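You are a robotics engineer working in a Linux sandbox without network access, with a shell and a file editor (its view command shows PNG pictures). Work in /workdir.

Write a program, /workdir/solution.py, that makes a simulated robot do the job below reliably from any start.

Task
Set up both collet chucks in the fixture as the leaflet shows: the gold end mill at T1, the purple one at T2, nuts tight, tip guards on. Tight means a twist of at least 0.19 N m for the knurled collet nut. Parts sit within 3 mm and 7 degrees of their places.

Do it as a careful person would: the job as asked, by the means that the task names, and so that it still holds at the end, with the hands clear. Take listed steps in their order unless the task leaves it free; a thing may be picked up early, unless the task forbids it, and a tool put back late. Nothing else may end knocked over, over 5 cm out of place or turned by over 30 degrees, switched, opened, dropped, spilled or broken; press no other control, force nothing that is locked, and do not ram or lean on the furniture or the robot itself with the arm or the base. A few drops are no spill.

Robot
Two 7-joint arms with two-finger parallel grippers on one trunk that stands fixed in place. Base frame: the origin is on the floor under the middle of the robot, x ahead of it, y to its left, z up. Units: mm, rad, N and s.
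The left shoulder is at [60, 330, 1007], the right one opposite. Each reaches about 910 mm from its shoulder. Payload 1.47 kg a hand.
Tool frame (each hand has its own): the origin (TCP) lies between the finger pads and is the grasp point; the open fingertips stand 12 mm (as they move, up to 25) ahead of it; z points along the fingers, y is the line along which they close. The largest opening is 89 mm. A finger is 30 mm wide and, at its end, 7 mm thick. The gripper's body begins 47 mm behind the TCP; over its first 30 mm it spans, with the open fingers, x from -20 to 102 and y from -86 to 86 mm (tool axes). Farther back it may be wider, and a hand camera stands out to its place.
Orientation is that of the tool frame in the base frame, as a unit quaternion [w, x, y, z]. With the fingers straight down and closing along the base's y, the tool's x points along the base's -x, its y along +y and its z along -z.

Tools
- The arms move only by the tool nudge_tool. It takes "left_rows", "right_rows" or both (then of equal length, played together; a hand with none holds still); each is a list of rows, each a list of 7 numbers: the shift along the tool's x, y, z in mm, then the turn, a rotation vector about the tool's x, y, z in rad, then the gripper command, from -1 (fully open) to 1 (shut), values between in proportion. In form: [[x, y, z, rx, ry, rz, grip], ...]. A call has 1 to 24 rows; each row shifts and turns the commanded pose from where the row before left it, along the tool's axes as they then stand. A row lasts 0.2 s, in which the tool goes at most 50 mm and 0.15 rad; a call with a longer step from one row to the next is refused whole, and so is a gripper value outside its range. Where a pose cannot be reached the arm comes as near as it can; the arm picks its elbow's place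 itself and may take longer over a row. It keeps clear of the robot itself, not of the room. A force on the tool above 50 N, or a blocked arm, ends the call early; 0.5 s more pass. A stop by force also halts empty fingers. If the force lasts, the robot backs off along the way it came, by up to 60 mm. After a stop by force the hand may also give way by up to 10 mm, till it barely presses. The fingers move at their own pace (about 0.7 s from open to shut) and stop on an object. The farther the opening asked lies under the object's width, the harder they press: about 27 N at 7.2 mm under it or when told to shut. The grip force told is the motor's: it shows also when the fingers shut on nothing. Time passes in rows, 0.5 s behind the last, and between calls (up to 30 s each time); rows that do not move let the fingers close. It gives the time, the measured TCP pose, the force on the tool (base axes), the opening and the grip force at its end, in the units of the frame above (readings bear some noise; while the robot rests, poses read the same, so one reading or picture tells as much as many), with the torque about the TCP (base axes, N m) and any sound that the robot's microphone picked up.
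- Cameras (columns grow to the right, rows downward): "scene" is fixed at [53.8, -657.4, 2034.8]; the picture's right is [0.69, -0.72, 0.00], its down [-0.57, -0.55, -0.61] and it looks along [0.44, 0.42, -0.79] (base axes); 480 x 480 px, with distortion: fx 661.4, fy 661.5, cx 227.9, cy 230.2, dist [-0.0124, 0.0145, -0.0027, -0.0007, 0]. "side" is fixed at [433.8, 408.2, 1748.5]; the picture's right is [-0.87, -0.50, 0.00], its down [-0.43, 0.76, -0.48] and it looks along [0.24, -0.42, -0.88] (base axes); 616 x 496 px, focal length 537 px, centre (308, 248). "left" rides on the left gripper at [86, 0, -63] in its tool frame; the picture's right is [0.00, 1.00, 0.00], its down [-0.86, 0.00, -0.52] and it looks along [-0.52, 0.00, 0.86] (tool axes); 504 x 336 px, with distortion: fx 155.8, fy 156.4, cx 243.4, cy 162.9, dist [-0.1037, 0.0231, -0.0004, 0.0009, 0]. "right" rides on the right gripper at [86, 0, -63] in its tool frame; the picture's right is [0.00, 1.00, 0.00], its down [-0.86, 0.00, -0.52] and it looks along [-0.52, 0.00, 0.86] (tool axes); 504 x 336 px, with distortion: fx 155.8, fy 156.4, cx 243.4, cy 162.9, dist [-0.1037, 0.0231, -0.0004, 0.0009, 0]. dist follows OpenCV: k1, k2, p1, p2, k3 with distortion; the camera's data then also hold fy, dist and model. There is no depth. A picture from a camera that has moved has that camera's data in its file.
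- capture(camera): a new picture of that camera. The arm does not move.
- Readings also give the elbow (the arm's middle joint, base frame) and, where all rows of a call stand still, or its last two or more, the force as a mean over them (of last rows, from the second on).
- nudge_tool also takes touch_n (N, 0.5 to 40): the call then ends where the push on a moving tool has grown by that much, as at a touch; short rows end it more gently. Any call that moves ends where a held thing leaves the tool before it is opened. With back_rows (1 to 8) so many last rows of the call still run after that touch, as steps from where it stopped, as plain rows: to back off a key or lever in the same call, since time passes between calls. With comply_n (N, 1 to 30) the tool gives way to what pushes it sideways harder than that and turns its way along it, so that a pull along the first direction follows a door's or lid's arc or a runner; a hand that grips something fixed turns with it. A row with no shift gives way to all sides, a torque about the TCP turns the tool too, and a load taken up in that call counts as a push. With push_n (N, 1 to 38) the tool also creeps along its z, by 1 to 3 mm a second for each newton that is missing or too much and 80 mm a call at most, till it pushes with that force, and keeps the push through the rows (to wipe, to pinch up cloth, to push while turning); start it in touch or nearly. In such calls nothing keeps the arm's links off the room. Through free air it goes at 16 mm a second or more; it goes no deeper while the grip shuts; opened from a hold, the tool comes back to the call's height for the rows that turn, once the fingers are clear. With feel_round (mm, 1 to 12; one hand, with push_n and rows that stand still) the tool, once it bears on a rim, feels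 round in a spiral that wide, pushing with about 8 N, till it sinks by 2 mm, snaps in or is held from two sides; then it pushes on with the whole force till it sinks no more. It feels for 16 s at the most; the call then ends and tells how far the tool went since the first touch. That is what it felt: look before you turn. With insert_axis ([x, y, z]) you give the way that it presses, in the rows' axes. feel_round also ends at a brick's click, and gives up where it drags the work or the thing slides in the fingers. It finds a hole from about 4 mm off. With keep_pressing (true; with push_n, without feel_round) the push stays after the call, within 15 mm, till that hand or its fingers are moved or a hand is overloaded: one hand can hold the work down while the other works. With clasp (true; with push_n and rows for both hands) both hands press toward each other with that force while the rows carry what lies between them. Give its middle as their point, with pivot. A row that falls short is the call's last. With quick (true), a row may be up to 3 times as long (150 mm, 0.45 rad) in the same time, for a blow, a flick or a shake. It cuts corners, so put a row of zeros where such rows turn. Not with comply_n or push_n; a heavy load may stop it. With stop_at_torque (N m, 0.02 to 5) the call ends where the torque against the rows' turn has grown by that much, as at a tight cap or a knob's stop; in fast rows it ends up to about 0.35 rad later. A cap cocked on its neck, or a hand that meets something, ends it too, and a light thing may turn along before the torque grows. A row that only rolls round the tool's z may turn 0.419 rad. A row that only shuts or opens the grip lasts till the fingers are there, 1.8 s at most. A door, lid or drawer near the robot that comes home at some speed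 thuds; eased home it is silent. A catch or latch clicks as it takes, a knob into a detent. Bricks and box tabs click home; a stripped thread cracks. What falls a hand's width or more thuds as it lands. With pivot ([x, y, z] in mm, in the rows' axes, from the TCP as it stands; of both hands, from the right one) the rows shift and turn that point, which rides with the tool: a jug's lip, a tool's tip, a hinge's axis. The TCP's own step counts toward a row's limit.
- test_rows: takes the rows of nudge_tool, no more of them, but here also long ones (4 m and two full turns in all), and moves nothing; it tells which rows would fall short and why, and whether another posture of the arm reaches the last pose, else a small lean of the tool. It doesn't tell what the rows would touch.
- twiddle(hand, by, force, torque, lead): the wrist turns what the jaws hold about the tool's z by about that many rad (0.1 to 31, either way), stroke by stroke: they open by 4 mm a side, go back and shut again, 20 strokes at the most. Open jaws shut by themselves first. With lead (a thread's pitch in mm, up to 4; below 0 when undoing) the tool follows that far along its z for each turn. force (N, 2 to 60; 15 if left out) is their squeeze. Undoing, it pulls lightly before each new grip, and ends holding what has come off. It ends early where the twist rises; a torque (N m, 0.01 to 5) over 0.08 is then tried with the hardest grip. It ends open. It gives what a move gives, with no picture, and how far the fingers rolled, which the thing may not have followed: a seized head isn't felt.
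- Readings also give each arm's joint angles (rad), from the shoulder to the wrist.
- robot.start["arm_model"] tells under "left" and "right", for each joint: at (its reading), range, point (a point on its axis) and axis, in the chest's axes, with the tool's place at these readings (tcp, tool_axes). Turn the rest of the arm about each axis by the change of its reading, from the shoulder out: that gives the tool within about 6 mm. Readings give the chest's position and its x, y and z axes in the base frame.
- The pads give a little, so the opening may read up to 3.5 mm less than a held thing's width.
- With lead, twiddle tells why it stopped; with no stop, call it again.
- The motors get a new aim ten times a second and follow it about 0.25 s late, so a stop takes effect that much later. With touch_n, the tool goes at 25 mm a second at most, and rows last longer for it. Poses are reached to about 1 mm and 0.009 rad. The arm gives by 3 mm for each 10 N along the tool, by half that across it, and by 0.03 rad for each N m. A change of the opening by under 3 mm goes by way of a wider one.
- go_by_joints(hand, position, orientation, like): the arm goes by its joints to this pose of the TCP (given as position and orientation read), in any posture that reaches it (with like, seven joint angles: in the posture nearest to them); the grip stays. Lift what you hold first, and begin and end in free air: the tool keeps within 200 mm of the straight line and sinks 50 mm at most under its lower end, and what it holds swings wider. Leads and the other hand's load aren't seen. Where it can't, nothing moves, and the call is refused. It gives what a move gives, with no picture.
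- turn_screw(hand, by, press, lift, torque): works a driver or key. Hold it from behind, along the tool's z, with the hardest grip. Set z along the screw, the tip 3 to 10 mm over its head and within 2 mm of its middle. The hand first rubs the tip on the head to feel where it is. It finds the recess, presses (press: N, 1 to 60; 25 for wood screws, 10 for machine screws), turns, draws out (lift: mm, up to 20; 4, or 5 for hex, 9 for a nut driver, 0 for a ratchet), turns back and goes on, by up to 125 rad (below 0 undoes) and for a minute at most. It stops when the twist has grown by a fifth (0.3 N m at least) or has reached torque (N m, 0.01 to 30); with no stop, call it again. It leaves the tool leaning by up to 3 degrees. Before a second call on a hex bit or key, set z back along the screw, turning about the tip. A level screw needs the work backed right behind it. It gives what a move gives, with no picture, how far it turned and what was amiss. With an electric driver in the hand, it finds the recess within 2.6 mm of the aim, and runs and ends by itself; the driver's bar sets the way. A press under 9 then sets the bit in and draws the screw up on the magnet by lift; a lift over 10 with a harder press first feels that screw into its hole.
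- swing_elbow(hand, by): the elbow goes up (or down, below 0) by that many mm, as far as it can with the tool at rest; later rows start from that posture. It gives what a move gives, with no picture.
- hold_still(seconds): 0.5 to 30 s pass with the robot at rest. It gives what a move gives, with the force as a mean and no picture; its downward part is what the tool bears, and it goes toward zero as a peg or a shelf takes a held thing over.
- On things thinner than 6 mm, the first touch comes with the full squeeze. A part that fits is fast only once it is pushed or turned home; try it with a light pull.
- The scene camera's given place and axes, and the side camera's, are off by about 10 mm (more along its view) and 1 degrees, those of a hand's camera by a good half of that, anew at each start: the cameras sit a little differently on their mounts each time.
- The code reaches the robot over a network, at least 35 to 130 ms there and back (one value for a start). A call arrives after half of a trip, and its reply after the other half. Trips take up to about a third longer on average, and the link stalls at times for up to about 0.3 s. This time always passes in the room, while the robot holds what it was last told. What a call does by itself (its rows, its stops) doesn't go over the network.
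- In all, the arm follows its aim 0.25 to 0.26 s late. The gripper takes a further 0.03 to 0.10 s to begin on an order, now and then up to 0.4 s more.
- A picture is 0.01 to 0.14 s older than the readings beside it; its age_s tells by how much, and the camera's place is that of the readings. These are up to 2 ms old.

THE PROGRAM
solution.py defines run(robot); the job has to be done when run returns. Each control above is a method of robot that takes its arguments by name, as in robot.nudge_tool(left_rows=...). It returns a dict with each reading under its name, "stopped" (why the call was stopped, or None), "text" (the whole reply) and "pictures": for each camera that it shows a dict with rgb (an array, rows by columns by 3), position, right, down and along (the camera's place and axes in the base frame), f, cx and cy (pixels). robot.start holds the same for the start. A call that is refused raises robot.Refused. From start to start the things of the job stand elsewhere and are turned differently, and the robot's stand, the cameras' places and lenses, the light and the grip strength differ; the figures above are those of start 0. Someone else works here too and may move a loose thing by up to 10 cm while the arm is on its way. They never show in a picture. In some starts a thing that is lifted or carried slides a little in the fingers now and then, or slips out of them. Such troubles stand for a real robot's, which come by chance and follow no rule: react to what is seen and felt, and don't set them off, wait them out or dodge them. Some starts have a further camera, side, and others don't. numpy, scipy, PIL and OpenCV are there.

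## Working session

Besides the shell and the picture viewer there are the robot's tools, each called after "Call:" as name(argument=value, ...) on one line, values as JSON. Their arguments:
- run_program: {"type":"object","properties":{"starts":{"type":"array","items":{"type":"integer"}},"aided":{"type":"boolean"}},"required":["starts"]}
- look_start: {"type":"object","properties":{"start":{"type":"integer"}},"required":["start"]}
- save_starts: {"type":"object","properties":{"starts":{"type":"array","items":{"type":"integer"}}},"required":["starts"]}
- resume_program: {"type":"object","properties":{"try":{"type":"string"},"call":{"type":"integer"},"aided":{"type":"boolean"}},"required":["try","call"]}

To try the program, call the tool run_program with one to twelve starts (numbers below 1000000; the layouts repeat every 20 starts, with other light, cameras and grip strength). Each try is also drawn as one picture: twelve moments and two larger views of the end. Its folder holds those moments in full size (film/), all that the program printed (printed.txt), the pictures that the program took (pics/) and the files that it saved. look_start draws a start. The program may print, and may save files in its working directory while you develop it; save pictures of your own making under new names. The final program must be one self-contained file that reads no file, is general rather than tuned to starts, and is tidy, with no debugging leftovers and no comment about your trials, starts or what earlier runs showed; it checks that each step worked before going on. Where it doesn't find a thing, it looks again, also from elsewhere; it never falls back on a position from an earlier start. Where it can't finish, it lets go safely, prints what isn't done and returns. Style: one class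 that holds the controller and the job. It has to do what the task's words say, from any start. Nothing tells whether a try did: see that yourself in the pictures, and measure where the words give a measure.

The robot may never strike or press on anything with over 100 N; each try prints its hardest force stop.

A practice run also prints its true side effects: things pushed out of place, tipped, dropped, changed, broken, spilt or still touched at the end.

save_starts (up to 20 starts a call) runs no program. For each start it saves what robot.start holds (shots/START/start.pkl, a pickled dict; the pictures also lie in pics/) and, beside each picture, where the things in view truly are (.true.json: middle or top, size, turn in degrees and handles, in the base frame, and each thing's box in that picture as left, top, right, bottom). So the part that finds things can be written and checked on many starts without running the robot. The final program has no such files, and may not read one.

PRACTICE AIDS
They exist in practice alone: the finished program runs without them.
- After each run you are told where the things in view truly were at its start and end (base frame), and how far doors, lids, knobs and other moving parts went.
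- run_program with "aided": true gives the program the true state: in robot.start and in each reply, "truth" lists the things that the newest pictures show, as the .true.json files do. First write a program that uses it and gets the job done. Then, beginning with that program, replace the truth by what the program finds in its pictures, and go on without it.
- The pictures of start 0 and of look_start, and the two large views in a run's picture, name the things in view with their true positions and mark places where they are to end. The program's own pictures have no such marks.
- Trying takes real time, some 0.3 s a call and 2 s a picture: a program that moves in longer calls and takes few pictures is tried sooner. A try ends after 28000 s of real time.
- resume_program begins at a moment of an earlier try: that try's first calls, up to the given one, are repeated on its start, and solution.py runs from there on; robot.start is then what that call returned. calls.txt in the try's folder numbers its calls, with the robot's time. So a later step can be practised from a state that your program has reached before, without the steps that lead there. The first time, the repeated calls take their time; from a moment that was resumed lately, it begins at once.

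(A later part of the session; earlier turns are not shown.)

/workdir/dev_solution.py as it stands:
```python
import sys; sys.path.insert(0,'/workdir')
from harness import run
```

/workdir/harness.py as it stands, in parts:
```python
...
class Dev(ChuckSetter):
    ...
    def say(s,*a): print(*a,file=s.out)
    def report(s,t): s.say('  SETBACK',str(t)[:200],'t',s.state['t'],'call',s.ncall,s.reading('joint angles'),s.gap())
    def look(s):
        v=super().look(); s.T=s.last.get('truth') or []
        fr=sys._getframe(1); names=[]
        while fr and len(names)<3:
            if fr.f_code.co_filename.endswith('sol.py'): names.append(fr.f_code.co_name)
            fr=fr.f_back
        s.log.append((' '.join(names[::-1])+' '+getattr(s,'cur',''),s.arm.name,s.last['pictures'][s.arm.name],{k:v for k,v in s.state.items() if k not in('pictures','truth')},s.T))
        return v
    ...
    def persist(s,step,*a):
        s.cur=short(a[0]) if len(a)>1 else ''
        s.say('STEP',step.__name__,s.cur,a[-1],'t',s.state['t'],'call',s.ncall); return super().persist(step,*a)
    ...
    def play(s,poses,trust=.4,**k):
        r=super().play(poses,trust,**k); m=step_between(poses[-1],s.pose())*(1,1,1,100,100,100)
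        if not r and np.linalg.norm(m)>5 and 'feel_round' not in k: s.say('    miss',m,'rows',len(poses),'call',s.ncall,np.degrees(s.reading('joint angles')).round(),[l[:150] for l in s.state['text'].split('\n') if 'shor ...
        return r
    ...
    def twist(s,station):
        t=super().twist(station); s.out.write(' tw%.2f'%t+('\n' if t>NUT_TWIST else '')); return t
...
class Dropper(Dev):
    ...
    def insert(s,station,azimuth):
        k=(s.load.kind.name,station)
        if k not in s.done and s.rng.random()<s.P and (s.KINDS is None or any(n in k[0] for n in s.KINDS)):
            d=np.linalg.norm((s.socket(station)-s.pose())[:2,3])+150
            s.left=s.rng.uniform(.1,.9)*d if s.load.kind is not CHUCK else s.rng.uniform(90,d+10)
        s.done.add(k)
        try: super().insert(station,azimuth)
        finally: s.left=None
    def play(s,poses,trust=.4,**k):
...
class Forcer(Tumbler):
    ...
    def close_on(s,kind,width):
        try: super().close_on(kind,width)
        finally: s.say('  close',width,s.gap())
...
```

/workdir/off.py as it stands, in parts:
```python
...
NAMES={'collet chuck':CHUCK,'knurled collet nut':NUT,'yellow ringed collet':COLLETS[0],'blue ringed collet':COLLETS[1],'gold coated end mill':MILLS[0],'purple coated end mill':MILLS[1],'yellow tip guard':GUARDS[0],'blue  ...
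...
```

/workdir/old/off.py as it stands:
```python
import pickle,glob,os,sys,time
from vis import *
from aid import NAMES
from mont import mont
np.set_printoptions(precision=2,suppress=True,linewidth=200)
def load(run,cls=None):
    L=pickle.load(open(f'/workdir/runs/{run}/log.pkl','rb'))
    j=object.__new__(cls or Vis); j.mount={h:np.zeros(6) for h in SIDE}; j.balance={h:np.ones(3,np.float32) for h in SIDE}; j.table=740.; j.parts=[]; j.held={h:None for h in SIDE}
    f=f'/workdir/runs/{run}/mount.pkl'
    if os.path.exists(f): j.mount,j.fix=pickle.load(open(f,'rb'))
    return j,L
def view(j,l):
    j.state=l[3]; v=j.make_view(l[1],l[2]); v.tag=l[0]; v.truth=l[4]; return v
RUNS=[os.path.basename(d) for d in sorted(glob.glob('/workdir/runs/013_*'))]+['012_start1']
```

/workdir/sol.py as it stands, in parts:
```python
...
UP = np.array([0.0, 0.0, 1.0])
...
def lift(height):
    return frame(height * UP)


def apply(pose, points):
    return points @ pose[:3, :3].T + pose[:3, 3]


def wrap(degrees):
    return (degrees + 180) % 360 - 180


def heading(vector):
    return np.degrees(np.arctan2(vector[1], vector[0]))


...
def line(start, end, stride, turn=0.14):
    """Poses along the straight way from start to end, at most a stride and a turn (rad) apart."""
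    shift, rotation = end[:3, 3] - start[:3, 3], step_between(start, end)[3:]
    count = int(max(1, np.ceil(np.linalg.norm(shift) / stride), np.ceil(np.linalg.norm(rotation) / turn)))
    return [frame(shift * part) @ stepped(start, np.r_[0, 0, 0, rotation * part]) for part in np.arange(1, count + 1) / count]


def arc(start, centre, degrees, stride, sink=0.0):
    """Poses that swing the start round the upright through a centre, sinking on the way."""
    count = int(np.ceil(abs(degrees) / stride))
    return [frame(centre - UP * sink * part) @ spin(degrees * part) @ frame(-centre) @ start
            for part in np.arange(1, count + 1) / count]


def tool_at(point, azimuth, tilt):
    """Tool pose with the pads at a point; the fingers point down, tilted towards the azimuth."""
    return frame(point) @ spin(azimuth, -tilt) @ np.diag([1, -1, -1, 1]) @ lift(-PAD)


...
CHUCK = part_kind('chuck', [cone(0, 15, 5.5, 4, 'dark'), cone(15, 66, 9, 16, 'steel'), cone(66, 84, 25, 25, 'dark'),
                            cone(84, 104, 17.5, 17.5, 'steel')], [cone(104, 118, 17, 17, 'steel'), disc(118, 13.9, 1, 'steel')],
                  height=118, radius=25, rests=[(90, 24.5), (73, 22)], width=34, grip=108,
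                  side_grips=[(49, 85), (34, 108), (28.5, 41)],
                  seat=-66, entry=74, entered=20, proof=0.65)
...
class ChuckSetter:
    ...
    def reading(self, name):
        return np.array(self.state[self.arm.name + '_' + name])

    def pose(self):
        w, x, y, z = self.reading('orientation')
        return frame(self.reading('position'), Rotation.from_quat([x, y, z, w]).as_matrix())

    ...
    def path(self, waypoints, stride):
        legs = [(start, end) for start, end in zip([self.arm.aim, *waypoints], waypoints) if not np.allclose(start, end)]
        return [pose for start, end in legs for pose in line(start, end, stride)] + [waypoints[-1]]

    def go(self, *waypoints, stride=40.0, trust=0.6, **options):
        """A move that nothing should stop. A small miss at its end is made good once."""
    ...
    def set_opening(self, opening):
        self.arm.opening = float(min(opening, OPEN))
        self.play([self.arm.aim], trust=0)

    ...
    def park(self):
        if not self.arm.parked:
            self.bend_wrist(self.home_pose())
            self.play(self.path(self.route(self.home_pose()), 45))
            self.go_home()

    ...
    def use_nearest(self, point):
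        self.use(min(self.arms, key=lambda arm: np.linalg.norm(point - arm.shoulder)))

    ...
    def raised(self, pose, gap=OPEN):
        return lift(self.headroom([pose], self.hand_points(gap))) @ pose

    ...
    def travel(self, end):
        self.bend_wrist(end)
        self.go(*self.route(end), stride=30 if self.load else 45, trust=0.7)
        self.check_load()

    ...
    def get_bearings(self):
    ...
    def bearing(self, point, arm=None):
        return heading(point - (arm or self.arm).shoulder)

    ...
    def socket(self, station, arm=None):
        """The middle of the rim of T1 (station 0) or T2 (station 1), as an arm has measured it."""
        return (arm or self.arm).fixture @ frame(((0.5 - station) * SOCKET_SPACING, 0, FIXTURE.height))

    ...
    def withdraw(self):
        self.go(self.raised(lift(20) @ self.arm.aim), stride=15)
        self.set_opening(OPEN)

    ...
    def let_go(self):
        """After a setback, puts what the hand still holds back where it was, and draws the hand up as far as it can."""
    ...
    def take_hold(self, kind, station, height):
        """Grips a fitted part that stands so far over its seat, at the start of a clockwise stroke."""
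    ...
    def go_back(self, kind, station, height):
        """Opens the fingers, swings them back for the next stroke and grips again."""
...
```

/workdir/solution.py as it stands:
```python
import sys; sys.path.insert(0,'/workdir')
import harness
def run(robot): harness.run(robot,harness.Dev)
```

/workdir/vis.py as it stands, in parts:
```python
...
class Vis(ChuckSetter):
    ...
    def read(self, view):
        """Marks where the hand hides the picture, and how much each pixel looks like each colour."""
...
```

```bash
cd /workdir; cat harness.py
```

```text
import pickle, traceback, time, sys
from off import *
np.set_printoptions(precision=1,suppress=True,linewidth=200)
def short(k): return ''.join(w[0] for w in k.name.split())
class Dev(ChuckSetter):
    def __init__(s,r):
        super().__init__(r); s.log=[]; s.T=[]; s.depth=[]; s.out=open('dev.txt','w',buffering=1); s.ncall=0
        real=r
        class Proxy:
            def __getattr__(p,n):
                f=getattr(real,n)
                if n in('start','Refused'): return f
                def call(**k):
                    o=f(**k); s.ncall+=1
                    if n=='capture': s.last=o
                    if n=='nudge_tool':
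                        heard=[l for l in o['text'].split('\n') if 'heard' in l]
                        if heard: s.say('   ',heard)
                        if 'feel_round' in k: s.say('    FEEL',str(o['stopped'])[:100],[l[:200] for l in o['text'].split('\n') if 'first touch' in l or 'felt' in l])
                    return o
                return call
        s.robot=Proxy()
    def say(s,*a): print(*a,file=s.out)
    def report(s,t): s.say('  SETBACK',str(t)[:200],'t',s.state['t'],'call',s.ncall,s.reading('joint angles'),s.gap())
    def look(s):
        v=super().look(); s.T=s.last.get('truth') or []
        fr=sys._getframe(1); names=[]
        while fr and len(names)<3:
            if fr.f_code.co_filename.endswith('sol.py'): names.append(fr.f_code.co_name)
            fr=fr.f_back
        s.log.append((' '.join(names[::-1])+' '+getattr(s,'cur',''),s.arm.name,s.last['pictures'][s.arm.name],{k:v for k,v in s.state.items() if k not in('pictures','truth')},s.T))
        return v
    def err(s,kind,pose):
        m=apply(pose,UP*kind.height/2); c=[t for t in s.T if NAMES.get(t['name']) is kind]
        if not c: return 'no truth'
        t=min(c,key=lambda t:np.linalg.norm(t['centre']-m)); return 'err %s tilt %s yaw %.0f'%(m-t['centre'],t['tilt'],t['yaw'])+(' hd %.0f'%heading(pose[:3,2]) if lies(pose) else '')
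    def convincing(s,x,*a):
        s.lastq=(x.quality,x.area,x.pose); return ChuckSetter.convincing(x,*a)
    def fit_rims(s,views,level_known=False):
        q=super().fit_rims(views,level_known); s.say('rims',s.arm.name,'%.2f'%q,s.arm.fixture[:3,3],'%.1f'%heading(s.arm.fixture[:3,0]),s.arm.mount[:3],s.arm.mount[3:]*1000); return q
    def take_stock(s,views):
        super().take_stock(views)
        try: s.say('stock #%d'%len(s.log),stock_errors(s,s.log[-4:]))
        except Exception: s.say('stock',[(p.kind.name,posture(p),s.middle(p)) for p in s.loose])
    def persist(s,step,*a):
        s.cur=short(a[0]) if len(a)>1 else ''
        s.say('STEP',step.__name__,s.cur,a[-1],'t',s.state['t'],'call',s.ncall); return super().persist(step,*a)
    def examine(s,part):
        try: super().examine(part)
        finally: s.say('  examine #%d'%len(s.log),posture(part),'q%.2f'%s.lastq[0],s.err(part.kind,part.pose))
    def refine(s,part):
        try: return super().refine(part)
        finally: s.say('  refine #%d'%(len(s.log)-1),'q%.2f a%d'%s.lastq[:2],s.err(part.kind,s.lastq[2]))
    def fit_shape(s,*a,**k):
        f=super().fit_shape(*a,**k); s.fits=getattr(s,'fits',[])[-3:]+[f]; return f
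    def hole_contrast(s,*a):
        c=super().hole_contrast(*a); s.hc=getattr(s,'hc',[])[-1:]+[round(float(c.max()),2)]; return c
    def inspect(s,kind,station):
        o=None
        try: o=super().inspect(kind,station); return o
        finally: s.say('  inspect #%d'%len(s.log),short(kind),'q',s.hc[-1] if kind is CHUCK else ' '.join('%.2f'%f.quality for f in s.fits),'off',o,'seat',s.err(kind,s.socket(station)@lift(kind.seat)))
    def plan(s,part,station):
        p=super().plan(part,station); pl=p.pose if p.place is None else p.place
        s.say('  plan',s.middle(part),p.arm.name,'cost %.1f az %.0f->%.0f tilt %.0f->%.0f'%(p.cost,azimuth_of(p.pose),azimuth_of(pl),s.slope(np.linalg.inv(p.pose)),s.slope(np.linalg.inv(pl))),'roll %.0f'%np.degrees(np.arcsin(p.pose[2,1])),'RELAY' if p.place is None else '','call',s.ncall); return p
    def resting_place(s):
        p=super().resting_place(); s.say('  rest',p[:3,3],'az %.0f tilt %.0f'%(azimuth_of(p),s.slope(np.linalg.inv(p))),'call',s.ncall); return p
    def go_by_joints(s,pose,wrist=.9):
        super().go_by_joints(pose,wrist)
        if wrist!=.9: s.say('  bend',np.degrees(s.reading('joint angles')).round(),'gap',s.gap(),'t',s.state['t'])
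    def play(s,poses,trust=.4,**k):
        r=super().play(poses,trust,**k); m=step_between(poses[-1],s.pose())*(1,1,1,100,100,100)
        if not r and np.linalg.norm(m)>5 and 'feel_round' not in k: s.say('    miss',m,'rows',len(poses),'call',s.ncall,np.degrees(s.reading('joint angles')).round(),[l[:150] for l in s.state['text'].split('\n') if 'short' in l])
        return r
    def touch(s,end,force,stride=2.5):
        try: return super().touch(end,force,stride)
        finally: s.say('  touch over end %s'%(s.pose()[:3,3]-end[:3,3]),str(s.state['stopped'])[:30],'F',s.reading('wrist_force'),'gap',s.gap(),'call',s.ncall)
    def release(s):
        s.say('  release foot',(s.pose()@s.load.hold)[:3,3],'gap',s.gap()); super().release()
    def stroke(s,station,*a):
        a0=heading(s.pose()[:3,1]); z0=s.pose()[2,3]; r=super().stroke(station,*a)
        if r or s.gap()<40: s.say('  stroke %.0f dz %.1f'%(wrap(heading(s.pose()[:3,1])-a0),s.pose()[2,3]-z0),str(s.state['stopped'])[:60],'twist %.2f'%ChuckSetter.twist(s,station),'F',s.reading('wrist_force'),'call',s.ncall)
        return r
    def twist(s,station):
        t=super().twist(station); s.out.write(' tw%.2f'%t+('\n' if t>NUT_TWIST else '')); return t
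    def save(s):
        pickle.dump(s.log,open('log.pkl','wb'))
        pickle.dump(({a.name:a.mount for a in s.arms},{a.name:a.fixture for a in s.arms}),open('mount.pkl','wb'))
def run(robot,cls=Dev):
    j=cls(robot); t0=time.process_time()
    try: j.run()
    except Exception: j.say(traceback.format_exc()); print('CRASH')
    j.say('END t',j.state['t'],'calls',j.ncall,'pics',len(j.log),'cpu %.0f'%(time.process_time()-t0)); j.save()
def resumed(robot,run,cls=Dev):
    """Dev object for a resumed try: calibration from the run, things from the truth."""
    j=cls.__new__(cls); st=robot.start
    class R0: start=Fake.start
    ChuckSetter.__init__(j,R0); arms=j.arms
    robot.start.setdefault('arm_model',Fake.start['arm_model'])
    cls.__init__(j,robot)
    m,fx=pickle.load(open(f'/workdir/runs/{run}/mount.pkl','rb'))
    for j.arm in j.arms:
        a=j.arm; a.mount=m[a.name]; a.fixture=fx[a.name]; a.aim=j.pose(); a.parked=np.linalg.norm(a.aim[:3,3]-j.home_pose()[:3,3])<5
        a.opening=0 if j.reading('grasp_force')>5 else min(j.gap()+.3,OPEN)
    j.arm=min(j.arms,key=lambda a:a.parked); j.furniture=[Record(kind=FIXTURE,pose=j.arm.fixture)]
    return j
def fitted_from_truth(j):
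    T={tuple(t['centre']):t for c in ('scene','left','right') for t in (j.robot.capture(camera=c).get('truth') or [])}
    return T
def set_fitted(j,items):
    for kind,st in items: j.fitted.append(Record(kind=kind,pose=j.socket(st)@lift(kind.seat),support='station'))
class Dropper(Dev):
    """Practice only: lets go of parts in mid-carry, to exercise the recovery."""
    P=0.6; KINDS=None
    def __init__(s,r):
        super().__init__(r); s.rng=np.random.default_rng(int(r.start['pictures']['scene']['rgb'][::7,::7].sum())); s.done=set(); s.left=None
    def insert(s,station,azimuth):
        k=(s.load.kind.name,station)
        if k not in s.done and s.rng.random()<s.P and (s.KINDS is None or any(n in k[0] for n in s.KINDS)):
            d=np.linalg.norm((s.socket(station)-s.pose())[:2,3])+150
            s.left=s.rng.uniform(.1,.9)*d if s.load.kind is not CHUCK else s.rng.uniform(90,d+10)
        s.done.add(k)
        try: super().insert(station,azimuth)
        finally: s.left=None
    def play(s,poses,trust=.4,**k):
        if s.left is not None and s.load:
            last=s.arm.aim
            for i,p in enumerate(poses):
                s.left-=np.linalg.norm((p-last)[:3,3]); last=p
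                if s.left<0 and i<23:
                    s.left=None; rows=s.rows(poses[:i+2]); rows[-1][6]=1-2*(s.gap()+12)/OPEN
                    s.state=s.robot.nudge_tool(**{s.arm.name+'_rows':rows+[[0]*6+[rows[-1][6]]]}); s.arm.aim=s.pose()
                    s.say('  DROP',s.load.kind.name,'foot',(s.pose()@s.load.hold)[:3,3],'call',s.ncall); s.set_opening(0)
                    return 'practice drop'
        return super().play(poses,trust,**k)

class Tumbler(Dev):
    """Practice only: picks parts up and lets them fall from a small height, over and over."""
    ROUNDS=15; KINDS=(*GUARDS,*COLLETS,*MILLS,NUT)
    def __init__(s,r):
        super().__init__(r); s.rng=np.random.default_rng(int(r.start['pictures']['scene']['rgb'][::7,::7].sum()))
    def tumble(s,kind,station):
        parts=[p for p in s.loose if p.kind is kind]
        if not parts: raise Setback('none found')
        part=min(parts,key=lambda p:abs(p.pose[2,2]-.01)+(p.pose[2,2]>.7))
        plan=s.fetch(part,station)
        seat=apply(s.socket(station),UP*kind.seat); place=s.placing(part.hold,seat,azimuth_of(plan.place))
        s.carry_to(place); s.travel(lift(kind.entry+60)@place); s.look()
        s.say('  HELD',s.err(kind,s.pose()@part.hold))
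        for _ in range(50):
            spot=np.r_[s.rng.uniform(560,640),s.rng.uniform(-20,330)*s.arm.side-50,s.table+s.rng.uniform(25,70)]
            if s.clearance(spot[None]*(1,1,0),s.obstacles())>45: break
        pose=tool_at(spot,s.bearing(spot)+s.rng.uniform(-50,50),s.rng.uniform(10,40))
        s.travel(lift(s.headroom([pose],s.outline()))@pose)
        part.pose=s.pose()@part.hold; part.support='table'; s.say('  DROP',kind.name,part.pose[:3,3]); s.release()
    def run(s):
        s.get_bearings(); s.survey()
        for n in range(s.ROUNDS):
            if n%3==0: kind=s.KINDS[s.rng.integers(len(s.KINDS))]; station=int(s.rng.integers(2))
            s.cur=short(kind); s.say('STEP',s.cur,station,'t',s.state['t'],'call',s.ncall)
            try: s.tumble(kind,station)
            except (Setback,s.robot.Refused) as e: s.report(e); s.let_go()
            s.survey()
        s.park()

class ChuckDropper(Dropper):
    P=1.0; KINDS=['chuck']
    def steps(s): return super().steps()[:4]

class Forcer(Tumbler):
    """Practice only: like Tumbler, but first takes lying parts by a fallback grasp."""
    ROUNDS=6; KINDS=(CHUCK,)
    def tumble(s,kind,station):
        s.force=True; super().tumble(kind,station)
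    def plans(s,part,station):
        P=super().plans(part,station)
        if s.force and lies(part.pose):
            s.force=False; g=part.kind.height if part.kind is not CHUCK else CHUCK.side_grips[1+s.rng.integers(3)][0]
            F=[p for p in P if p.gap==g]; s.rng.shuffle(F[:0]); k=int(s.rng.integers(max(1,min(len(F),25))))
            s.say('  FORCE',g,len(F),k); return F[k:]+P
        return P
    def close_on(s,kind,width):
        try: super().close_on(kind,width)
        finally: s.say('  close',width,s.gap())
    def put_down(s,place):
        p=s.load; super().put_down(place); s.look(); s.say('  LAID',s.err(p.kind,p.pose))
```

```bash
cd /workdir; cp solution.py dev_solution.py; cp sol.py solution.py
```

```text
(no output)
```

Call:
run_program(starts=[39,40])

```text
start 39: the program ran to its end; ended at 938 s after 571 calls; force stops 0; side effects: none; picture: runs/034_start39/film.png
truly, at the start (base frame, mm): collet chuck middle [741.0, 270.0, 807.0], turned -16.0 degrees; yellow ringed collet middle [624.0, -234.0, 758.0], turned 100.0 degrees; gold coated end mill middle [722.0, -249.0, 779.0], turned 79.0 degrees; yellow tip guard middle [526.0, -316.0, 752.0], turned 57.0 degrees; collet chuck middle [760.0, 182.0, 807.0], turned 26.0 degrees; blue ringed collet middle [623.0, -382.0, 758.0], turned 103.0 degrees; purple coated end mill middle [712.0, -304.0, 782.0], turned 119.0 degrees; blue tip guard middle [685.0, -382.0, 752.0], turned 121.0 degrees; knurled collet nut middle [600.0, 100.0, 751.0], turned 117.0 degrees; knurled collet nut middle [552.0, 275.0, 751.0], turned 61.0 degrees; chuck stand middle [750.0, 226.0, 777.0], turned -78.0 degrees
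truly, at the end (base frame, mm): collet chuck middle [723.0, -114.0, 817.0], turned -92.0 degrees; yellow ringed collet middle [723.0, 6.0, 868.0], turned 87.0 degrees; gold coated end mill middle [724.0, 6.0, 883.0], turned 107.0 degrees; yellow tip guard middle [724.0, 6.0, 906.0], turned 81.0 degrees; collet chuck middle [723.0, 6.0, 817.0], turned -92.0 degrees; blue ringed collet middle [724.0, -114.0, 868.0], turned 118.0 degrees; purple coated end mill middle [723.0, -114.0, 886.0], turned 132.0 degrees; blue tip guard middle [723.0, -115.0, 913.0], turned 127.0 degrees; knurled collet nut middle [723.0, -114.0, 876.0], turned 109.0 degrees; knurled collet nut middle [723.0, 6.0, 876.0], turned 49.0 degrees; end mill stand middle [716.0, -276.0, 755.0], turned -101.0 degrees; chuck stand middle [750.0, 226.0, 777.0], turned -78.0 degrees
stopped in row 11 (right hand): the held thing left the tool; the commanded pose is now the measured one
the yellow collet is not on its station
stopped in row 7 (left hand): the held thing left the tool; the commanded pose is now the measured one
the yellow collet is not on its station

start 40: the program ran to its end; ended at 841 s after 499 calls; force stops 0; side effects: none; picture: runs/034_start40/film.png
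truly, at the start (base frame, mm): collet chuck middle [738.0, 304.0, 807.0], turned -31.0 degrees; yellow ringed collet middle [518.0, -161.0, 758.0], turned 101.0 degrees; gold coated end mill middle [781.0, -280.0, 779.0], turned 64.0 degrees; yellow tip guard middle [635.0, -163.0, 752.0], turned 75.0 degrees; collet chuck middle [732.0, 214.0, 807.0], turned 11.0 degrees; blue ringed collet middle [649.0, -376.0, 758.0], turned 120.0 degrees; purple coated end mill middle [756.0, -331.0, 782.0], turned 104.0 degrees; blue tip guard middle [576.0, -360.0, 752.0], turned 78.0 degrees; knurled collet nut middle [583.0, 102.0, 751.0], turned 82.0 degrees; knurled collet nut middle [575.0, 280.0, 751.0], turned 75.0 degrees; chuck stand middle [735.0, 259.0, 777.0], turned -93.0 degrees
truly, at the end (base frame, mm): collet chuck middle [723.0, -114.0, 817.0], turned -92.0 degrees; yellow ringed collet middle [723.0, 6.0, 868.0], turned 98.0 degrees; gold coated end mill middle [723.0, 5.0, 883.0], turned 103.0 degrees; yellow tip guard middle [722.0, 5.0, 906.0], turned 118.0 degrees; collet chuck middle [723.0, 5.0, 817.0], turned -92.0 degrees; blue ringed collet middle [723.0, -114.0, 868.0], turned 148.0 degrees; purple coated end mill middle [724.0, -114.0, 886.0], turned 119.0 degrees; blue tip guard middle [723.0, -114.0, 913.0], turned 96.0 degrees; knurled collet nut middle [723.0, -114.0, 876.0], turned 62.0 degrees; knurled collet nut middle [723.0, 5.0, 876.0], turned 32.0 degrees; chuck stand middle [735.0, 259.0, 777.0], turned -93.0 degrees; end mill stand middle [768.0, -305.0, 755.0], turned -117.0 degrees
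stopped in row 8 (right hand): the held thing left the tool; the commanded pose is now the measured one
the blue collet is not on its station
```

View /workdir/runs/034_start39/film.png

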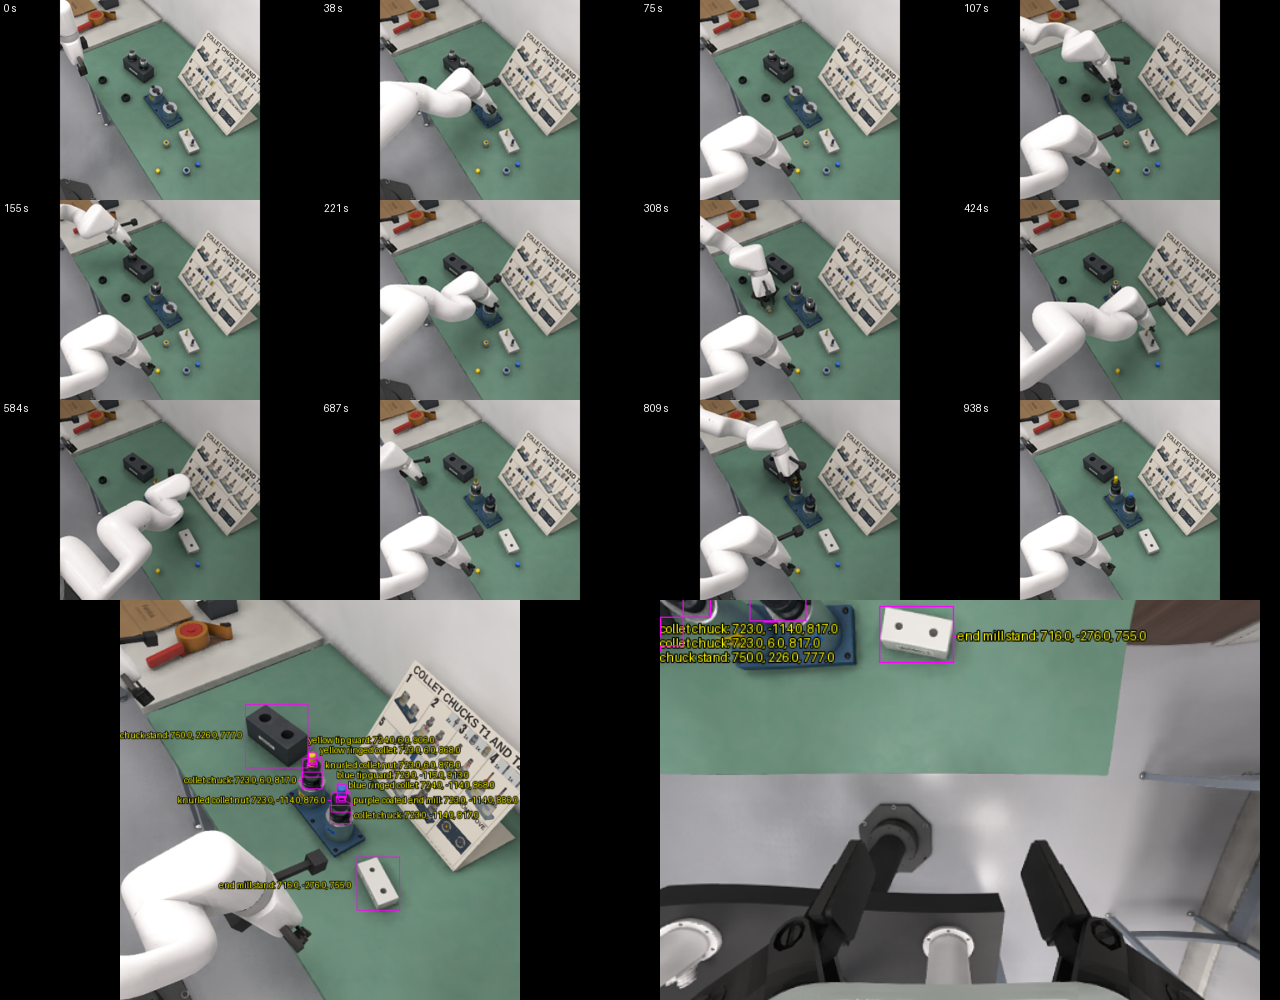

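```bash
cd /workdir; ls v | head -50; ls shots | head -30; ls pics | head
```

```text
a.png
a1.png
all.txt
b.png
c.png
scenes0.png
scenes1.png
x.pkl
0
1
10
11
12
13
14
15
16
17
18
19
2
3
4
5
6
7
8
9
```

```bash
cd /workdir; python - <<'E'
import cv2,numpy as np,glob
ims=[]
for s in (0,3,11):
    f=sorted(glob.glob(f'shots/{s}/pics/*scene.png'))[0]; im=cv2.imread(f)
    ims.append(cv2.resize(im[60:340,270:480],None,fx=2.6,fy=2.6,interpolation=cv2.INTER_CUBIC))
cv2.imwrite('v/leaflet_check.png',np.hstack(ims))
E
```

```text
(no output)
```

View /workdir/v/leaflet_check.png

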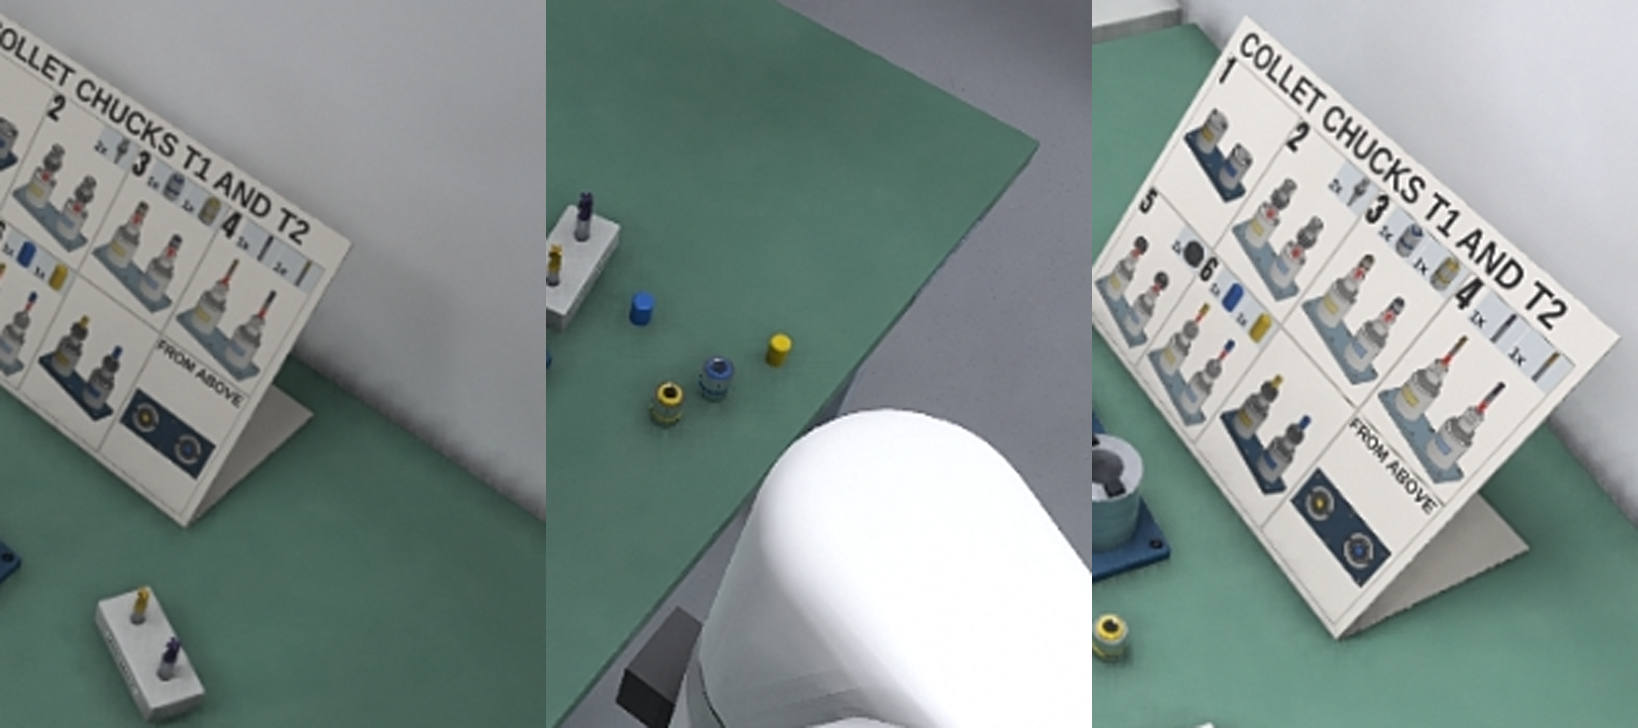

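```bash
cd /workdir; cat >> harness.py <<'E'

class Keyer(Dev):
    """Practice only: takes the chucks off their keys and keys them again, in several ways."""
    ROUNDS=18; WAYS=('deep','push','short')
    def __init__(s,r):
        super().__init__(r); s.rng=np.random.default_rng(int(r.start['pictures']['scene']['rgb'][::7,::7].sum()))
    def true(s,station):
        s.look(); c=[t for t in s.T if NAMES.get(t['name']) is CHUCK]
        t=min(c,key=lambda t:np.linalg.norm(t['centre']-s.socket(station)[:3,3])); return t
    def unkey(s,station):
        s.use_nearest(s.socket(station)[:3,3]); c=s.socket(station)[:3,3]
        th=s.rng.uniform(12,90)*s.rng.choice((-1,1))
        point=apply(s.socket(station),UP*(CHUCK.seat+CHUCK.grip)); g=tool_at(point,s.bearing(point)-th/2,28)
        s.travel(s.raised(g)); s.set_opening(48); s.go(g,stride=10); s.close_on(CHUCK,34)
        s.go(lift(14)@s.arm.aim,stride=4); s.go(*arc(s.arm.aim,c,th,6)); s.play(line(s.arm.aim,lift(-10)@s.arm.aim,2.5),trust=0,touch_n=8)
        s.set_opening(50); s.withdraw()
    def tell(s,station,tag,a0,z0):
        s.say('   ',tag,'%.0f dz %.1f'%(wrap(heading(s.pose()[:3,1])-a0),s.pose()[2,3]-z0),str(s.state['stopped'])[22:70],'tq %.2f'%ChuckSetter.twist(s,station),'F',s.reading('wrist_force'))
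    def way(s,name,station):
        c=s.socket(station)[:3,3]; s.use_nearest(c); s.take_hold(CHUCK,station,4); done=False
        for k in range(3):
            a0=heading(s.pose()[:3,1])
            if name=='deep':
                s.go(lift(-4.5)@s.arm.aim,trust=0); z0=s.pose()[2,3]
                done=s.play(arc(s.arm.aim,c,-90,2),trust=0,stop_at_torque=.35) or s.pose()[2,3]<z0-2.5
                s.tell(station,name,a0,z0)
            elif name=='push':
                z0=s.pose()[2,3]
                for part in range(3):
                    done=s.play(arc(s.arm.aim,c,-30,2),trust=1,stop_at_torque=.35,push_n=10,insert_axis=(-s.arm.aim[2,:3]).tolist()) or s.pose()[2,3]<z0-3
                    s.tell(station,name,a0,z0)
                    if done: break
            else:
                s.go(lift(-4)@s.arm.aim,trust=0); z0=s.pose()[2,3]
                for part in range(9):
                    done=s.play(arc(s.arm.aim,c,-10,1.5),trust=0,stop_at_torque=.3) or s.pose()[2,3]<z0-2.5
                    s.tell(station,name,a0,z0)
                    if done: break
            if done:
                s.play(arc(s.arm.aim,c,1.5,1),trust=0); s.play(line(s.arm.aim,lift(-10)@s.arm.aim,2.5),trust=0,touch_n=12); break
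            s.go_back(CHUCK,station,4)
        s.set_opening(50); s.withdraw()
    def run(s):
        s.get_bearings(); s.persist(s.fit,CHUCK,0); 
        s.persist(s.key_in,0); s.persist(s.fit,CHUCK,1); s.persist(s.key_in,1)
        for n in range(s.ROUNDS):
            station=int(n>=s.ROUNDS*2//3); name=s.WAYS[n%len(s.WAYS)]
            try:
                if s.true(station)['centre'][2]<819: s.unkey(station)
                t=s.true(station); s.say('ROUND',name,station,'yaw %.0f togo %.0f z %.0f'%(t['yaw'],(t['yaw']-90)%180,t['centre'][2]),'call',s.ncall); t0=s.state['t']
                s.way(name,station); t=s.true(station)
                s.say('RESULT',name,station,'OK' if t['centre'][2]<819 else 'FAIL','yaw %.0f tilt %s t %.0f'%(t['yaw'],t['tilt'],s.state['t']-t0))
            except s.troubles as e: s.report(e); s.let_go()
        s.park()
E
cat > solution.py <<'E'
import sys; sys.path.insert(0,'/workdir')
import harness
def run(robot): harness.run(robot,harness.Keyer)
E
```

```text
(no output)
```

Call:
run_program(starts=[27,28,31], aided=true)

```text
start 27: the program ran to its end; ended at 1089 s after 677 calls; force stops 0; side effects: none; picture: runs/035_start27/film.png
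truly, at the start (base frame, mm): collet chuck middle [687.0, 274.0, 807.0], turned -10.0 degrees; yellow ringed collet middle [607.0, -204.0, 758.0], turned 55.0 degrees; gold coated end mill middle [768.0, -345.0, 779.0], turned 67.0 degrees; yellow tip guard middle [606.0, -312.0, 752.0], turned 95.0 degrees; collet chuck middle [715.0, 189.0, 807.0], turned 32.0 degrees; blue ringed collet middle [658.0, -338.0, 758.0], turned 98.0 degrees; purple coated end mill middle [746.0, -396.0, 782.0], turned 107.0 degrees; blue tip guard middle [569.0, -376.0, 752.0], turned 112.0 degrees; knurled collet nut middle [540.0, 42.0, 751.0], turned 103.0 degrees; knurled collet nut middle [580.0, 278.0, 751.0], turned 108.0 degrees
truly, at the end (base frame, mm): collet chuck middle [724.0, -114.0, 817.0], turned 89.0 degrees; yellow ringed collet middle [607.0, -204.0, 758.0], turned 55.0 degrees; gold coated end mill middle [768.0, -345.0, 779.0], turned 67.0 degrees; yellow tip guard middle [606.0, -312.0, 752.0], turned 95.0 degrees; collet chuck middle [723.0, 5.0, 817.0], turned 89.0 degrees; blue ringed collet middle [658.0, -338.0, 758.0], turned 98.0 degrees; purple coated end mill middle [746.0, -396.0, 782.0], turned 107.0 degrees; blue tip guard middle [569.0, -376.0, 752.0], turned 112.0 degrees; knurled collet nut middle [540.0, 42.0, 751.0], turned 103.0 degrees; knurled collet nut middle [580.0, 278.0, 751.0], turned 108.0 degrees; chuck stand middle [701.0, 231.0, 777.0], turned -72.0 degrees; end mill stand middle [757.0, -370.0, 755.0], turned -113.0 degrees

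start 28: the program ran to its end; ended at 1072 s after 674 calls; force stops 0; side effects: none; picture: runs/035_start28/film.png
truly, at the start (base frame, mm): collet chuck middle [698.0, 233.0, 807.0], turned -11.0 degrees; yellow ringed collet middle [584.0, -164.0, 758.0], turned 88.0 degrees; gold coated end mill middle [770.0, -310.0, 779.0], turned 72.0 degrees; yellow tip guard middle [622.0, -254.0, 752.0], turned 108.0 degrees; collet chuck middle [724.0, 147.0, 807.0], turned 31.0 degrees; blue ringed collet middle [682.0, -387.0, 758.0], turned 116.0 degrees; purple coated end mill middle [753.0, -363.0, 782.0], turned 112.0 degrees; blue tip guard middle [520.0, -328.0, 752.0], turned 123.0 degrees; knurled collet nut middle [544.0, 165.0, 751.0], turned 124.0 degrees; knurled collet nut middle [545.0, 269.0, 751.0], turned 68.0 degrees
truly, at the end (base frame, mm): collet chuck middle [724.0, -115.0, 817.0], turned -90.0 degrees; yellow ringed collet middle [584.0, -164.0, 758.0], turned 88.0 degrees; gold coated end mill middle [770.0, -310.0, 779.0], turned 72.0 degrees; yellow tip guard middle [622.0, -254.0, 752.0], turned 108.0 degrees; collet chuck middle [723.0, 3.0, 824.0], turned -20.0 degrees; blue ringed collet middle [682.0, -387.0, 758.0], turned 116.0 degrees; purple coated end mill middle [753.0, -363.0, 782.0], turned 112.0 degrees; blue tip guard middle [520.0, -328.0, 752.0], turned 123.0 degrees; knurled collet nut middle [544.0, 165.0, 751.0], turned 124.0 degrees; knurled collet nut middle [545.0, 269.0, 751.0], turned 68.0 degrees; chuck stand middle [711.0, 190.0, 777.0], turned -73.0 degrees; end mill stand middle [761.0, -336.0, 755.0], turned -108.0 degrees

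start 31: the program ran to its end; ended at 891 s after 602 calls; force stops 0; side effects: none; picture: runs/035_start31/film.png
truly, at the start (base frame, mm): collet chuck middle [704.0, 236.0, 807.0], turned -16.0 degrees; yellow ringed collet middle [687.0, -223.0, 758.0], turned 93.0 degrees; gold coated end mill middle [701.0, -343.0, 779.0], turned 92.0 degrees; yellow tip guard middle [579.0, -338.0, 752.0], turned 124.0 degrees; collet chuck middle [722.0, 147.0, 807.0], turned 26.0 degrees; blue ringed collet middle [607.0, -245.0, 758.0], turned 123.0 degrees; purple coated end mill middle [702.0, -399.0, 782.0], turned 132.0 degrees; blue tip guard middle [534.0, -398.0, 752.0], turned 96.0 degrees; knurled collet nut middle [539.0, 74.0, 751.0], turned 70.0 degrees; knurled collet nut middle [591.0, 310.0, 751.0], turned 62.0 degrees
truly, at the end (base frame, mm): collet chuck middle [724.0, -115.0, 817.0], turned 90.0 degrees; yellow ringed collet middle [687.0, -223.0, 758.0], turned 93.0 degrees; gold coated end mill middle [701.0, -343.0, 779.0], turned 92.0 degrees; yellow tip guard middle [579.0, -338.0, 752.0], turned 124.0 degrees; collet chuck middle [724.0, 5.0, 817.0], turned -90.0 degrees; blue ringed collet middle [607.0, -245.0, 758.0], turned 123.0 degrees; purple coated end mill middle [702.0, -399.0, 782.0], turned 132.0 degrees; blue tip guard middle [534.0, -398.0, 752.0], turned 96.0 degrees; knurled collet nut middle [539.0, 74.0, 751.0], turned 70.0 degrees; knurled collet nut middle [591.0, 310.0, 751.0], turned 62.0 degrees; end mill stand middle [701.0, -371.0, 755.0], turned -88.0 degrees; chuck stand middle [713.0, 191.0, 777.0], turned -78.0 degrees
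```

```bash
cd /workdir; cat > keystat.py <<'E'
import sys,glob,re
for d in sorted(glob.glob('runs/%s_*'%sys.argv[1])):
    L=open(d+'/dev.txt').read().split('\n'); cur=None
    for l in L:
        if l.startswith('ROUND'): cur=[re.sub(r'yaw \S+ ','',l[6:]).split(' z ')[0]]; tq=[]
        elif cur and l.startswith('RESULT'): print(' | '.join(cur[:1]+cur[1:][-3:]),'n%d'%(len(cur)-1),'=>',' '.join(l.split()[3:])); cur=None
        elif cur and ' dz ' in l:
            m=re.search(r'(\S+) dz (\S+) (.*)tq (\S+) F \[(.*)\]',l); f=m.group(5).split()
            cur.append('%s/%s%s tq%s Fz%s'%(m.group(1),m.group(2),'T' if 'torque' in m.group(3) else 'F' if 'force' in m.group(3) else '?' if m.group(3).strip() else '',m.group(4),f[2]))
        elif 'SETBACK' in l or 'Error' in l: print(l[:150])
E
python keystat.py 035 | sort -s -k1,1
```

```text
  SETBACK stopped in row 8 (left hand): the held thing left the tool; the commanded pose is now the measured one t 101.0 call 66 [ 0.2  0.3  0.1  1.9 
  SETBACK the chuck is not on its station t 108.0 call 73 [ 0.5  0.4  0.1  1.9 -0.1  0.4  0.1] 88.9
  SETBACK the arm fell short t 434.0 call 267 [ 0.5  0.8  0.   1.2 -0.5  0.8  1.2] 34.7
  SETBACK stopped in row 2 (left hand): the held thing left the tool; the commanded pose is now the measured one t 589.8 call 372 [ 0.6  0.8 -0.1  1.2
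  SETBACK stopped in row 2 (right hand): the held thing left the tool; the commanded pose is now the measured one t 870.9 call 547 [-0.3  0.8  0.7  1.
  SETBACK stopped in row 2 (left hand): the held thing left the tool; the commanded pose is now the measured one t 714.0 call 458 [ 0.7  0.8 -0.3  1.3
  SETBACK stopped in row 2 (right hand): the held thing left the tool; the commanded pose is now the measured one t 893.5 call 560 [ 0.1  0.6  0.1  1.
  SETBACK stopped in row 2 (right hand): the held thing left the tool; the commanded pose is now the measured one t 1020.2 call 640 [ 0.1  0.7  0.1  1
  SETBACK the chuck did not drop onto its keys t 141.4 call 92 [ 0.3  0.5  0.3  1.9 -0.3  0.4  0.3] 88.9
  SETBACK the fingers missed the chuck t 330.6 call 211 [ 0.8  0.9 -0.5  1.2 -0.1  0.8  1. ] 53.8
deep 0 togo 115 | -90/-0.6 tq-0.03 Fz4.9 | -57/-7.7T tq0.01 Fz1.4 n2 => OK yaw 90 tilt 0 t 40
deep 0 togo 2 | -7/-0.1T tq0.01 Fz1.9 n1 => OK yaw -91 tilt 0 t 15
deep 0 togo 103 | -90/-0.2 tq0.05 Fz6.1 | -32/-7.6T tq-0.01 Fz0.3 n2 => OK yaw -90 tilt 0 t 36
deep 1 togo 38 | -41/-7.5T tq-0.02 Fz0.4 n1 => OK yaw -89 tilt 0 t 18
deep 1 togo 44 | -90/-0.2 tq0.11 Fz6.9 | -90/-0.5 tq0.12 Fz6.9 | -63/-7.2T tq-0.01 Fz0.3 n3 => OK yaw -89 tilt 0 t 55
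deep 0 togo 30 | -33/-7.4T tq-0.02 Fz-0.6 n1 => OK yaw -90 tilt 0 t 17
deep 0 togo 34 | -36/-7.3T tq0.04 Fz0.6 n1 => OK yaw 90 tilt 0 t 17
deep 0 togo 57 | -59/-6.9T tq-0.02 Fz0.1 n1 => OK yaw -90 tilt 0 t 20
deep 0 togo 92 | -90/-1.4 tq0.03 Fz4.5 | -34/-7.9T tq0.14 Fz-0.4 n2 => OK yaw -91 tilt 0 t 39
deep 1 togo 85 | -89/-7.2 tq0.29 Fz0.2 n1 => OK yaw -91 tilt 0 t 31
deep 1 togo 77 | -79/-7.4T tq0.02 Fz0.6 n1 => OK yaw 91 tilt 0 t 21
deep 0 togo 71 | -80/-6.8T tq0.05 Fz-0.6 n1 => OK yaw -91 tilt 0 t 24
deep 0 togo 53 | -21/-0.2T tq0.03 Fz0.3 n1 => FAIL yaw 125 tilt 0 t 15
deep 0 togo 68 | -80/-6.4T tq0.01 Fz-0.2 n1 => OK yaw 90 tilt 0 t 22
deep 0 togo 148 | -90/-0.3 tq0.09 Fz5. | -80/-6.9T tq0.02 Fz0.3 n2 => OK yaw -91 tilt 0 t 39
deep 1 togo 156 | -90/-1.5 tq0.09 Fz6.3 | -78/-7.4T tq0.01 Fz-0.3 n2 => OK yaw 90 tilt 0 t 39
deep 1 togo 126 | -90/-0.4 tq0.05 Fz5.5 | -90/-0.8 tq0.05 Fz6.1 | -90/-0.4 tq0.03 Fz5.5 n3 => FAIL yaw 156 tilt 0 t 61
push 0 togo 120 | -30/-0.6 tq0.10 Fz8.1 | -60/-0.6 tq0.00 Fz10.2 | -88/-0.8T tq-0.06 Fz0.8 n3 => FAIL yaw -56 tilt 0 t 24
push 0 togo 60 | -30/-0.1 tq0.10 Fz8.6 | -60/-7.3 tq0.00 Fz2.9 n2 => OK yaw 91 tilt 0 t 18
push 0 togo 68 | -30/-0.3 tq0.11 Fz8.9 | -60/-0.7 tq-0.02 Fz10. | -75/-8.3T tq-0.03 Fz0.7 n3 => OK yaw -90 tilt 0 t 22
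push 1 togo 83 | -30/-0.1 tq0.12 Fz9.1 | -60/-0.6 tq0.18 Fz10.1 | -89/-8.9 tq0.44 Fz7.8 n3 => OK yaw -92 tilt 0 t 22
push 0 togo 77 | -30/-0.3 tq0.13 Fz8.1 | -60/-0.8 tq0.12 Fz10.4 | -78/-8.3T tq-0.01 Fz1. n3 => OK yaw -90 tilt 0 t 21
push 0 togo 46 | -30/-0.5 tq0.10 Fz9.6 | -55/-7.6T tq0.05 Fz1.3 n2 => OK yaw 90 tilt 0 t 19
push 0 togo 24 | -30/-7.9 tq-0.07 Fz7.1 n1 => OK yaw -90 tilt 0 t 16
push 0 togo 35 | -30/-0.2 tq0.13 Fz8.9 | -56/-7.2T tq-0.03 Fz-0.2 n2 => OK yaw 90 tilt 0 t 19
push 0 togo 41 | -10/-0.1T tq0.02 Fz-0.3 n1 => FAIL yaw 125 tilt 0 t 14
push 0 togo 74 | -30/-0.9 tq-0.02 Fz9.1 | -44/-1.1T tq0.00 Fz0.4 n2 => FAIL yaw -55 tilt 0 t 16
push 1 togo 73 | -30/-1.0 tq0.08 Fz8.4 | -42/-1.1T tq0.02 Fz1.2 n2 => FAIL yaw 125 tilt 0 t 16
push 1 togo 66 | -30/-0.3 tq0.09 Fz9.8 | -59/-1.2 tq0.06 Fz8.2 | -77/-8.2T tq0.06 Fz1.4 n3 => OK yaw 91 tilt 0 t 21
short 0 togo 34 | -20/0.1 tq-0.01 Fz4.8 | -30/0.0 tq0.09 Fz4. | -35/-7.1T tq0.00 Fz0.6 n4 => OK yaw -90 tilt 0 t 22
short 0 togo 145 | -40/0.1 tq0.13 Fz7. | -50/0.2 tq0.10 Fz6.7 | -60/-6.8 tq0.02 Fz-0.2 n15 => OK yaw -88 tilt 0 t 52
short 0 togo 102 | -89/0.0 tq0.09 Fz4.6 | -10/-1.1 tq0.06 Fz3.8 | -19/-6.8 tq0.31 Fz0.6 n11 => OK yaw 89 tilt 0 t 45
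short 0 togo 144 | -40/-0.1 tq0.08 Fz5.9 | -50/0.1 tq0.08 Fz5.1 | -60/-7.0 tq0.14 Fz0.4 n15 => OK yaw 89 tilt 0 t 50
short 1 togo 99 | -80/-0.1 tq0.05 Fz4.3 | -90/-0.2 tq0.08 Fz5.5 | -10/-5.0 tq0.14 Fz3.5 n10 => OK yaw 90 tilt 0 t 41
short 1 togo 99 | -80/-0.1 tq0.08 Fz7.5 | -89/-0.1 tq0.13 Fz6.5 | -9/-4.9 tq0.20 Fz1. n10 => OK yaw 89 tilt 0 t 42
short 0 togo 137 | -40/-0.1 tq0.14 Fz5.8 | -49/-0.4 tq0.08 Fz5.5 | -59/-8.0T tq0.08 Fz-0.1 n15 => OK yaw 90 tilt 0 t 51
short 0 togo 141 | -39/-0.2 tq0.10 Fz6.2 | -50/-0.3 tq0.03 Fz4.3 | -58/-7.5T tq-0.03 Fz-0.2 n15 => OK yaw -90 tilt 0 t 50
short 0 togo 110 | -10/-0.1 tq0.10 Fz5.1 | -20/-0.5 tq0.08 Fz3.1 | -30/-6.9 tq0.15 Fz0.1 n12 => OK yaw 89 tilt 0 t 47
short 0 togo 115 | -70/-0.2 tq0.02 Fz4.2 | -80/-0.2 tq0.11 Fz3.6 | -90/-0.3 tq0.09 Fz4.8 n27 => FAIL yaw -20 tilt 0 t 84
short 1 togo 127 | -30/0.1 tq0.08 Fz5.2 | -39/0.0 tq0.04 Fz4.7 | -49/-6.6 tq0.17 Fz0.3 n14 => OK yaw 89 tilt 0 t 48
short 1 togo 123 | -19/0.0 tq0.08 Fz5.1 | -29/-0.8 tq0.04 Fz4.2 | -36/-7.3T tq0.04 Fz0.5 n13 => OK yaw -90 tilt 0 t 45
short 0 togo 113 | -9/-0.6 tq0.14 Fz9.2 | -19/-1.5 tq0.04 Fz7.9 | -29/-9.0 tq-0.09 Fz2.3 n12 => OK yaw 91 tilt 0 t 44
short 0 togo 27 | -10/0.0 tq0.03 Fz5. | -20/-0.6 tq0.06 Fz2. | -30/-7.3 tq0.10 Fz-0.8 n3 => OK yaw 90 tilt 0 t 18
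short 0 togo 35 | -20/-0.2 tq0.05 Fz4.6 | -30/-0.2 tq0.03 Fz4.5 | -37/-7.3T tq-0.02 Fz-0.5 n4 => OK yaw 90 tilt 0 t 19
short 0 togo 35 | -20/0.0 tq0.02 Fz3.5 | -30/-0.1 tq0.09 Fz3.3 | -36/-7.4T tq0.05 Fz0.3 n4 => OK yaw -90 tilt 0 t 20
short 1 togo 35 | -20/-0.3 tq0.03 Fz4.6 | -30/-0.9 tq0.07 Fz3. | -36/-6.9T tq0.02 Fz0.1 n4 => OK yaw 90 tilt 0 t 21
short 1 togo 48 | -40/-0.7 tq0.11 Fz5.7 | -50/-0.6 tq0.06 Fz3.7 | -55/-7.5T tq-0.00 Fz0.1 n6 => OK yaw 90 tilt 0 t 23
```

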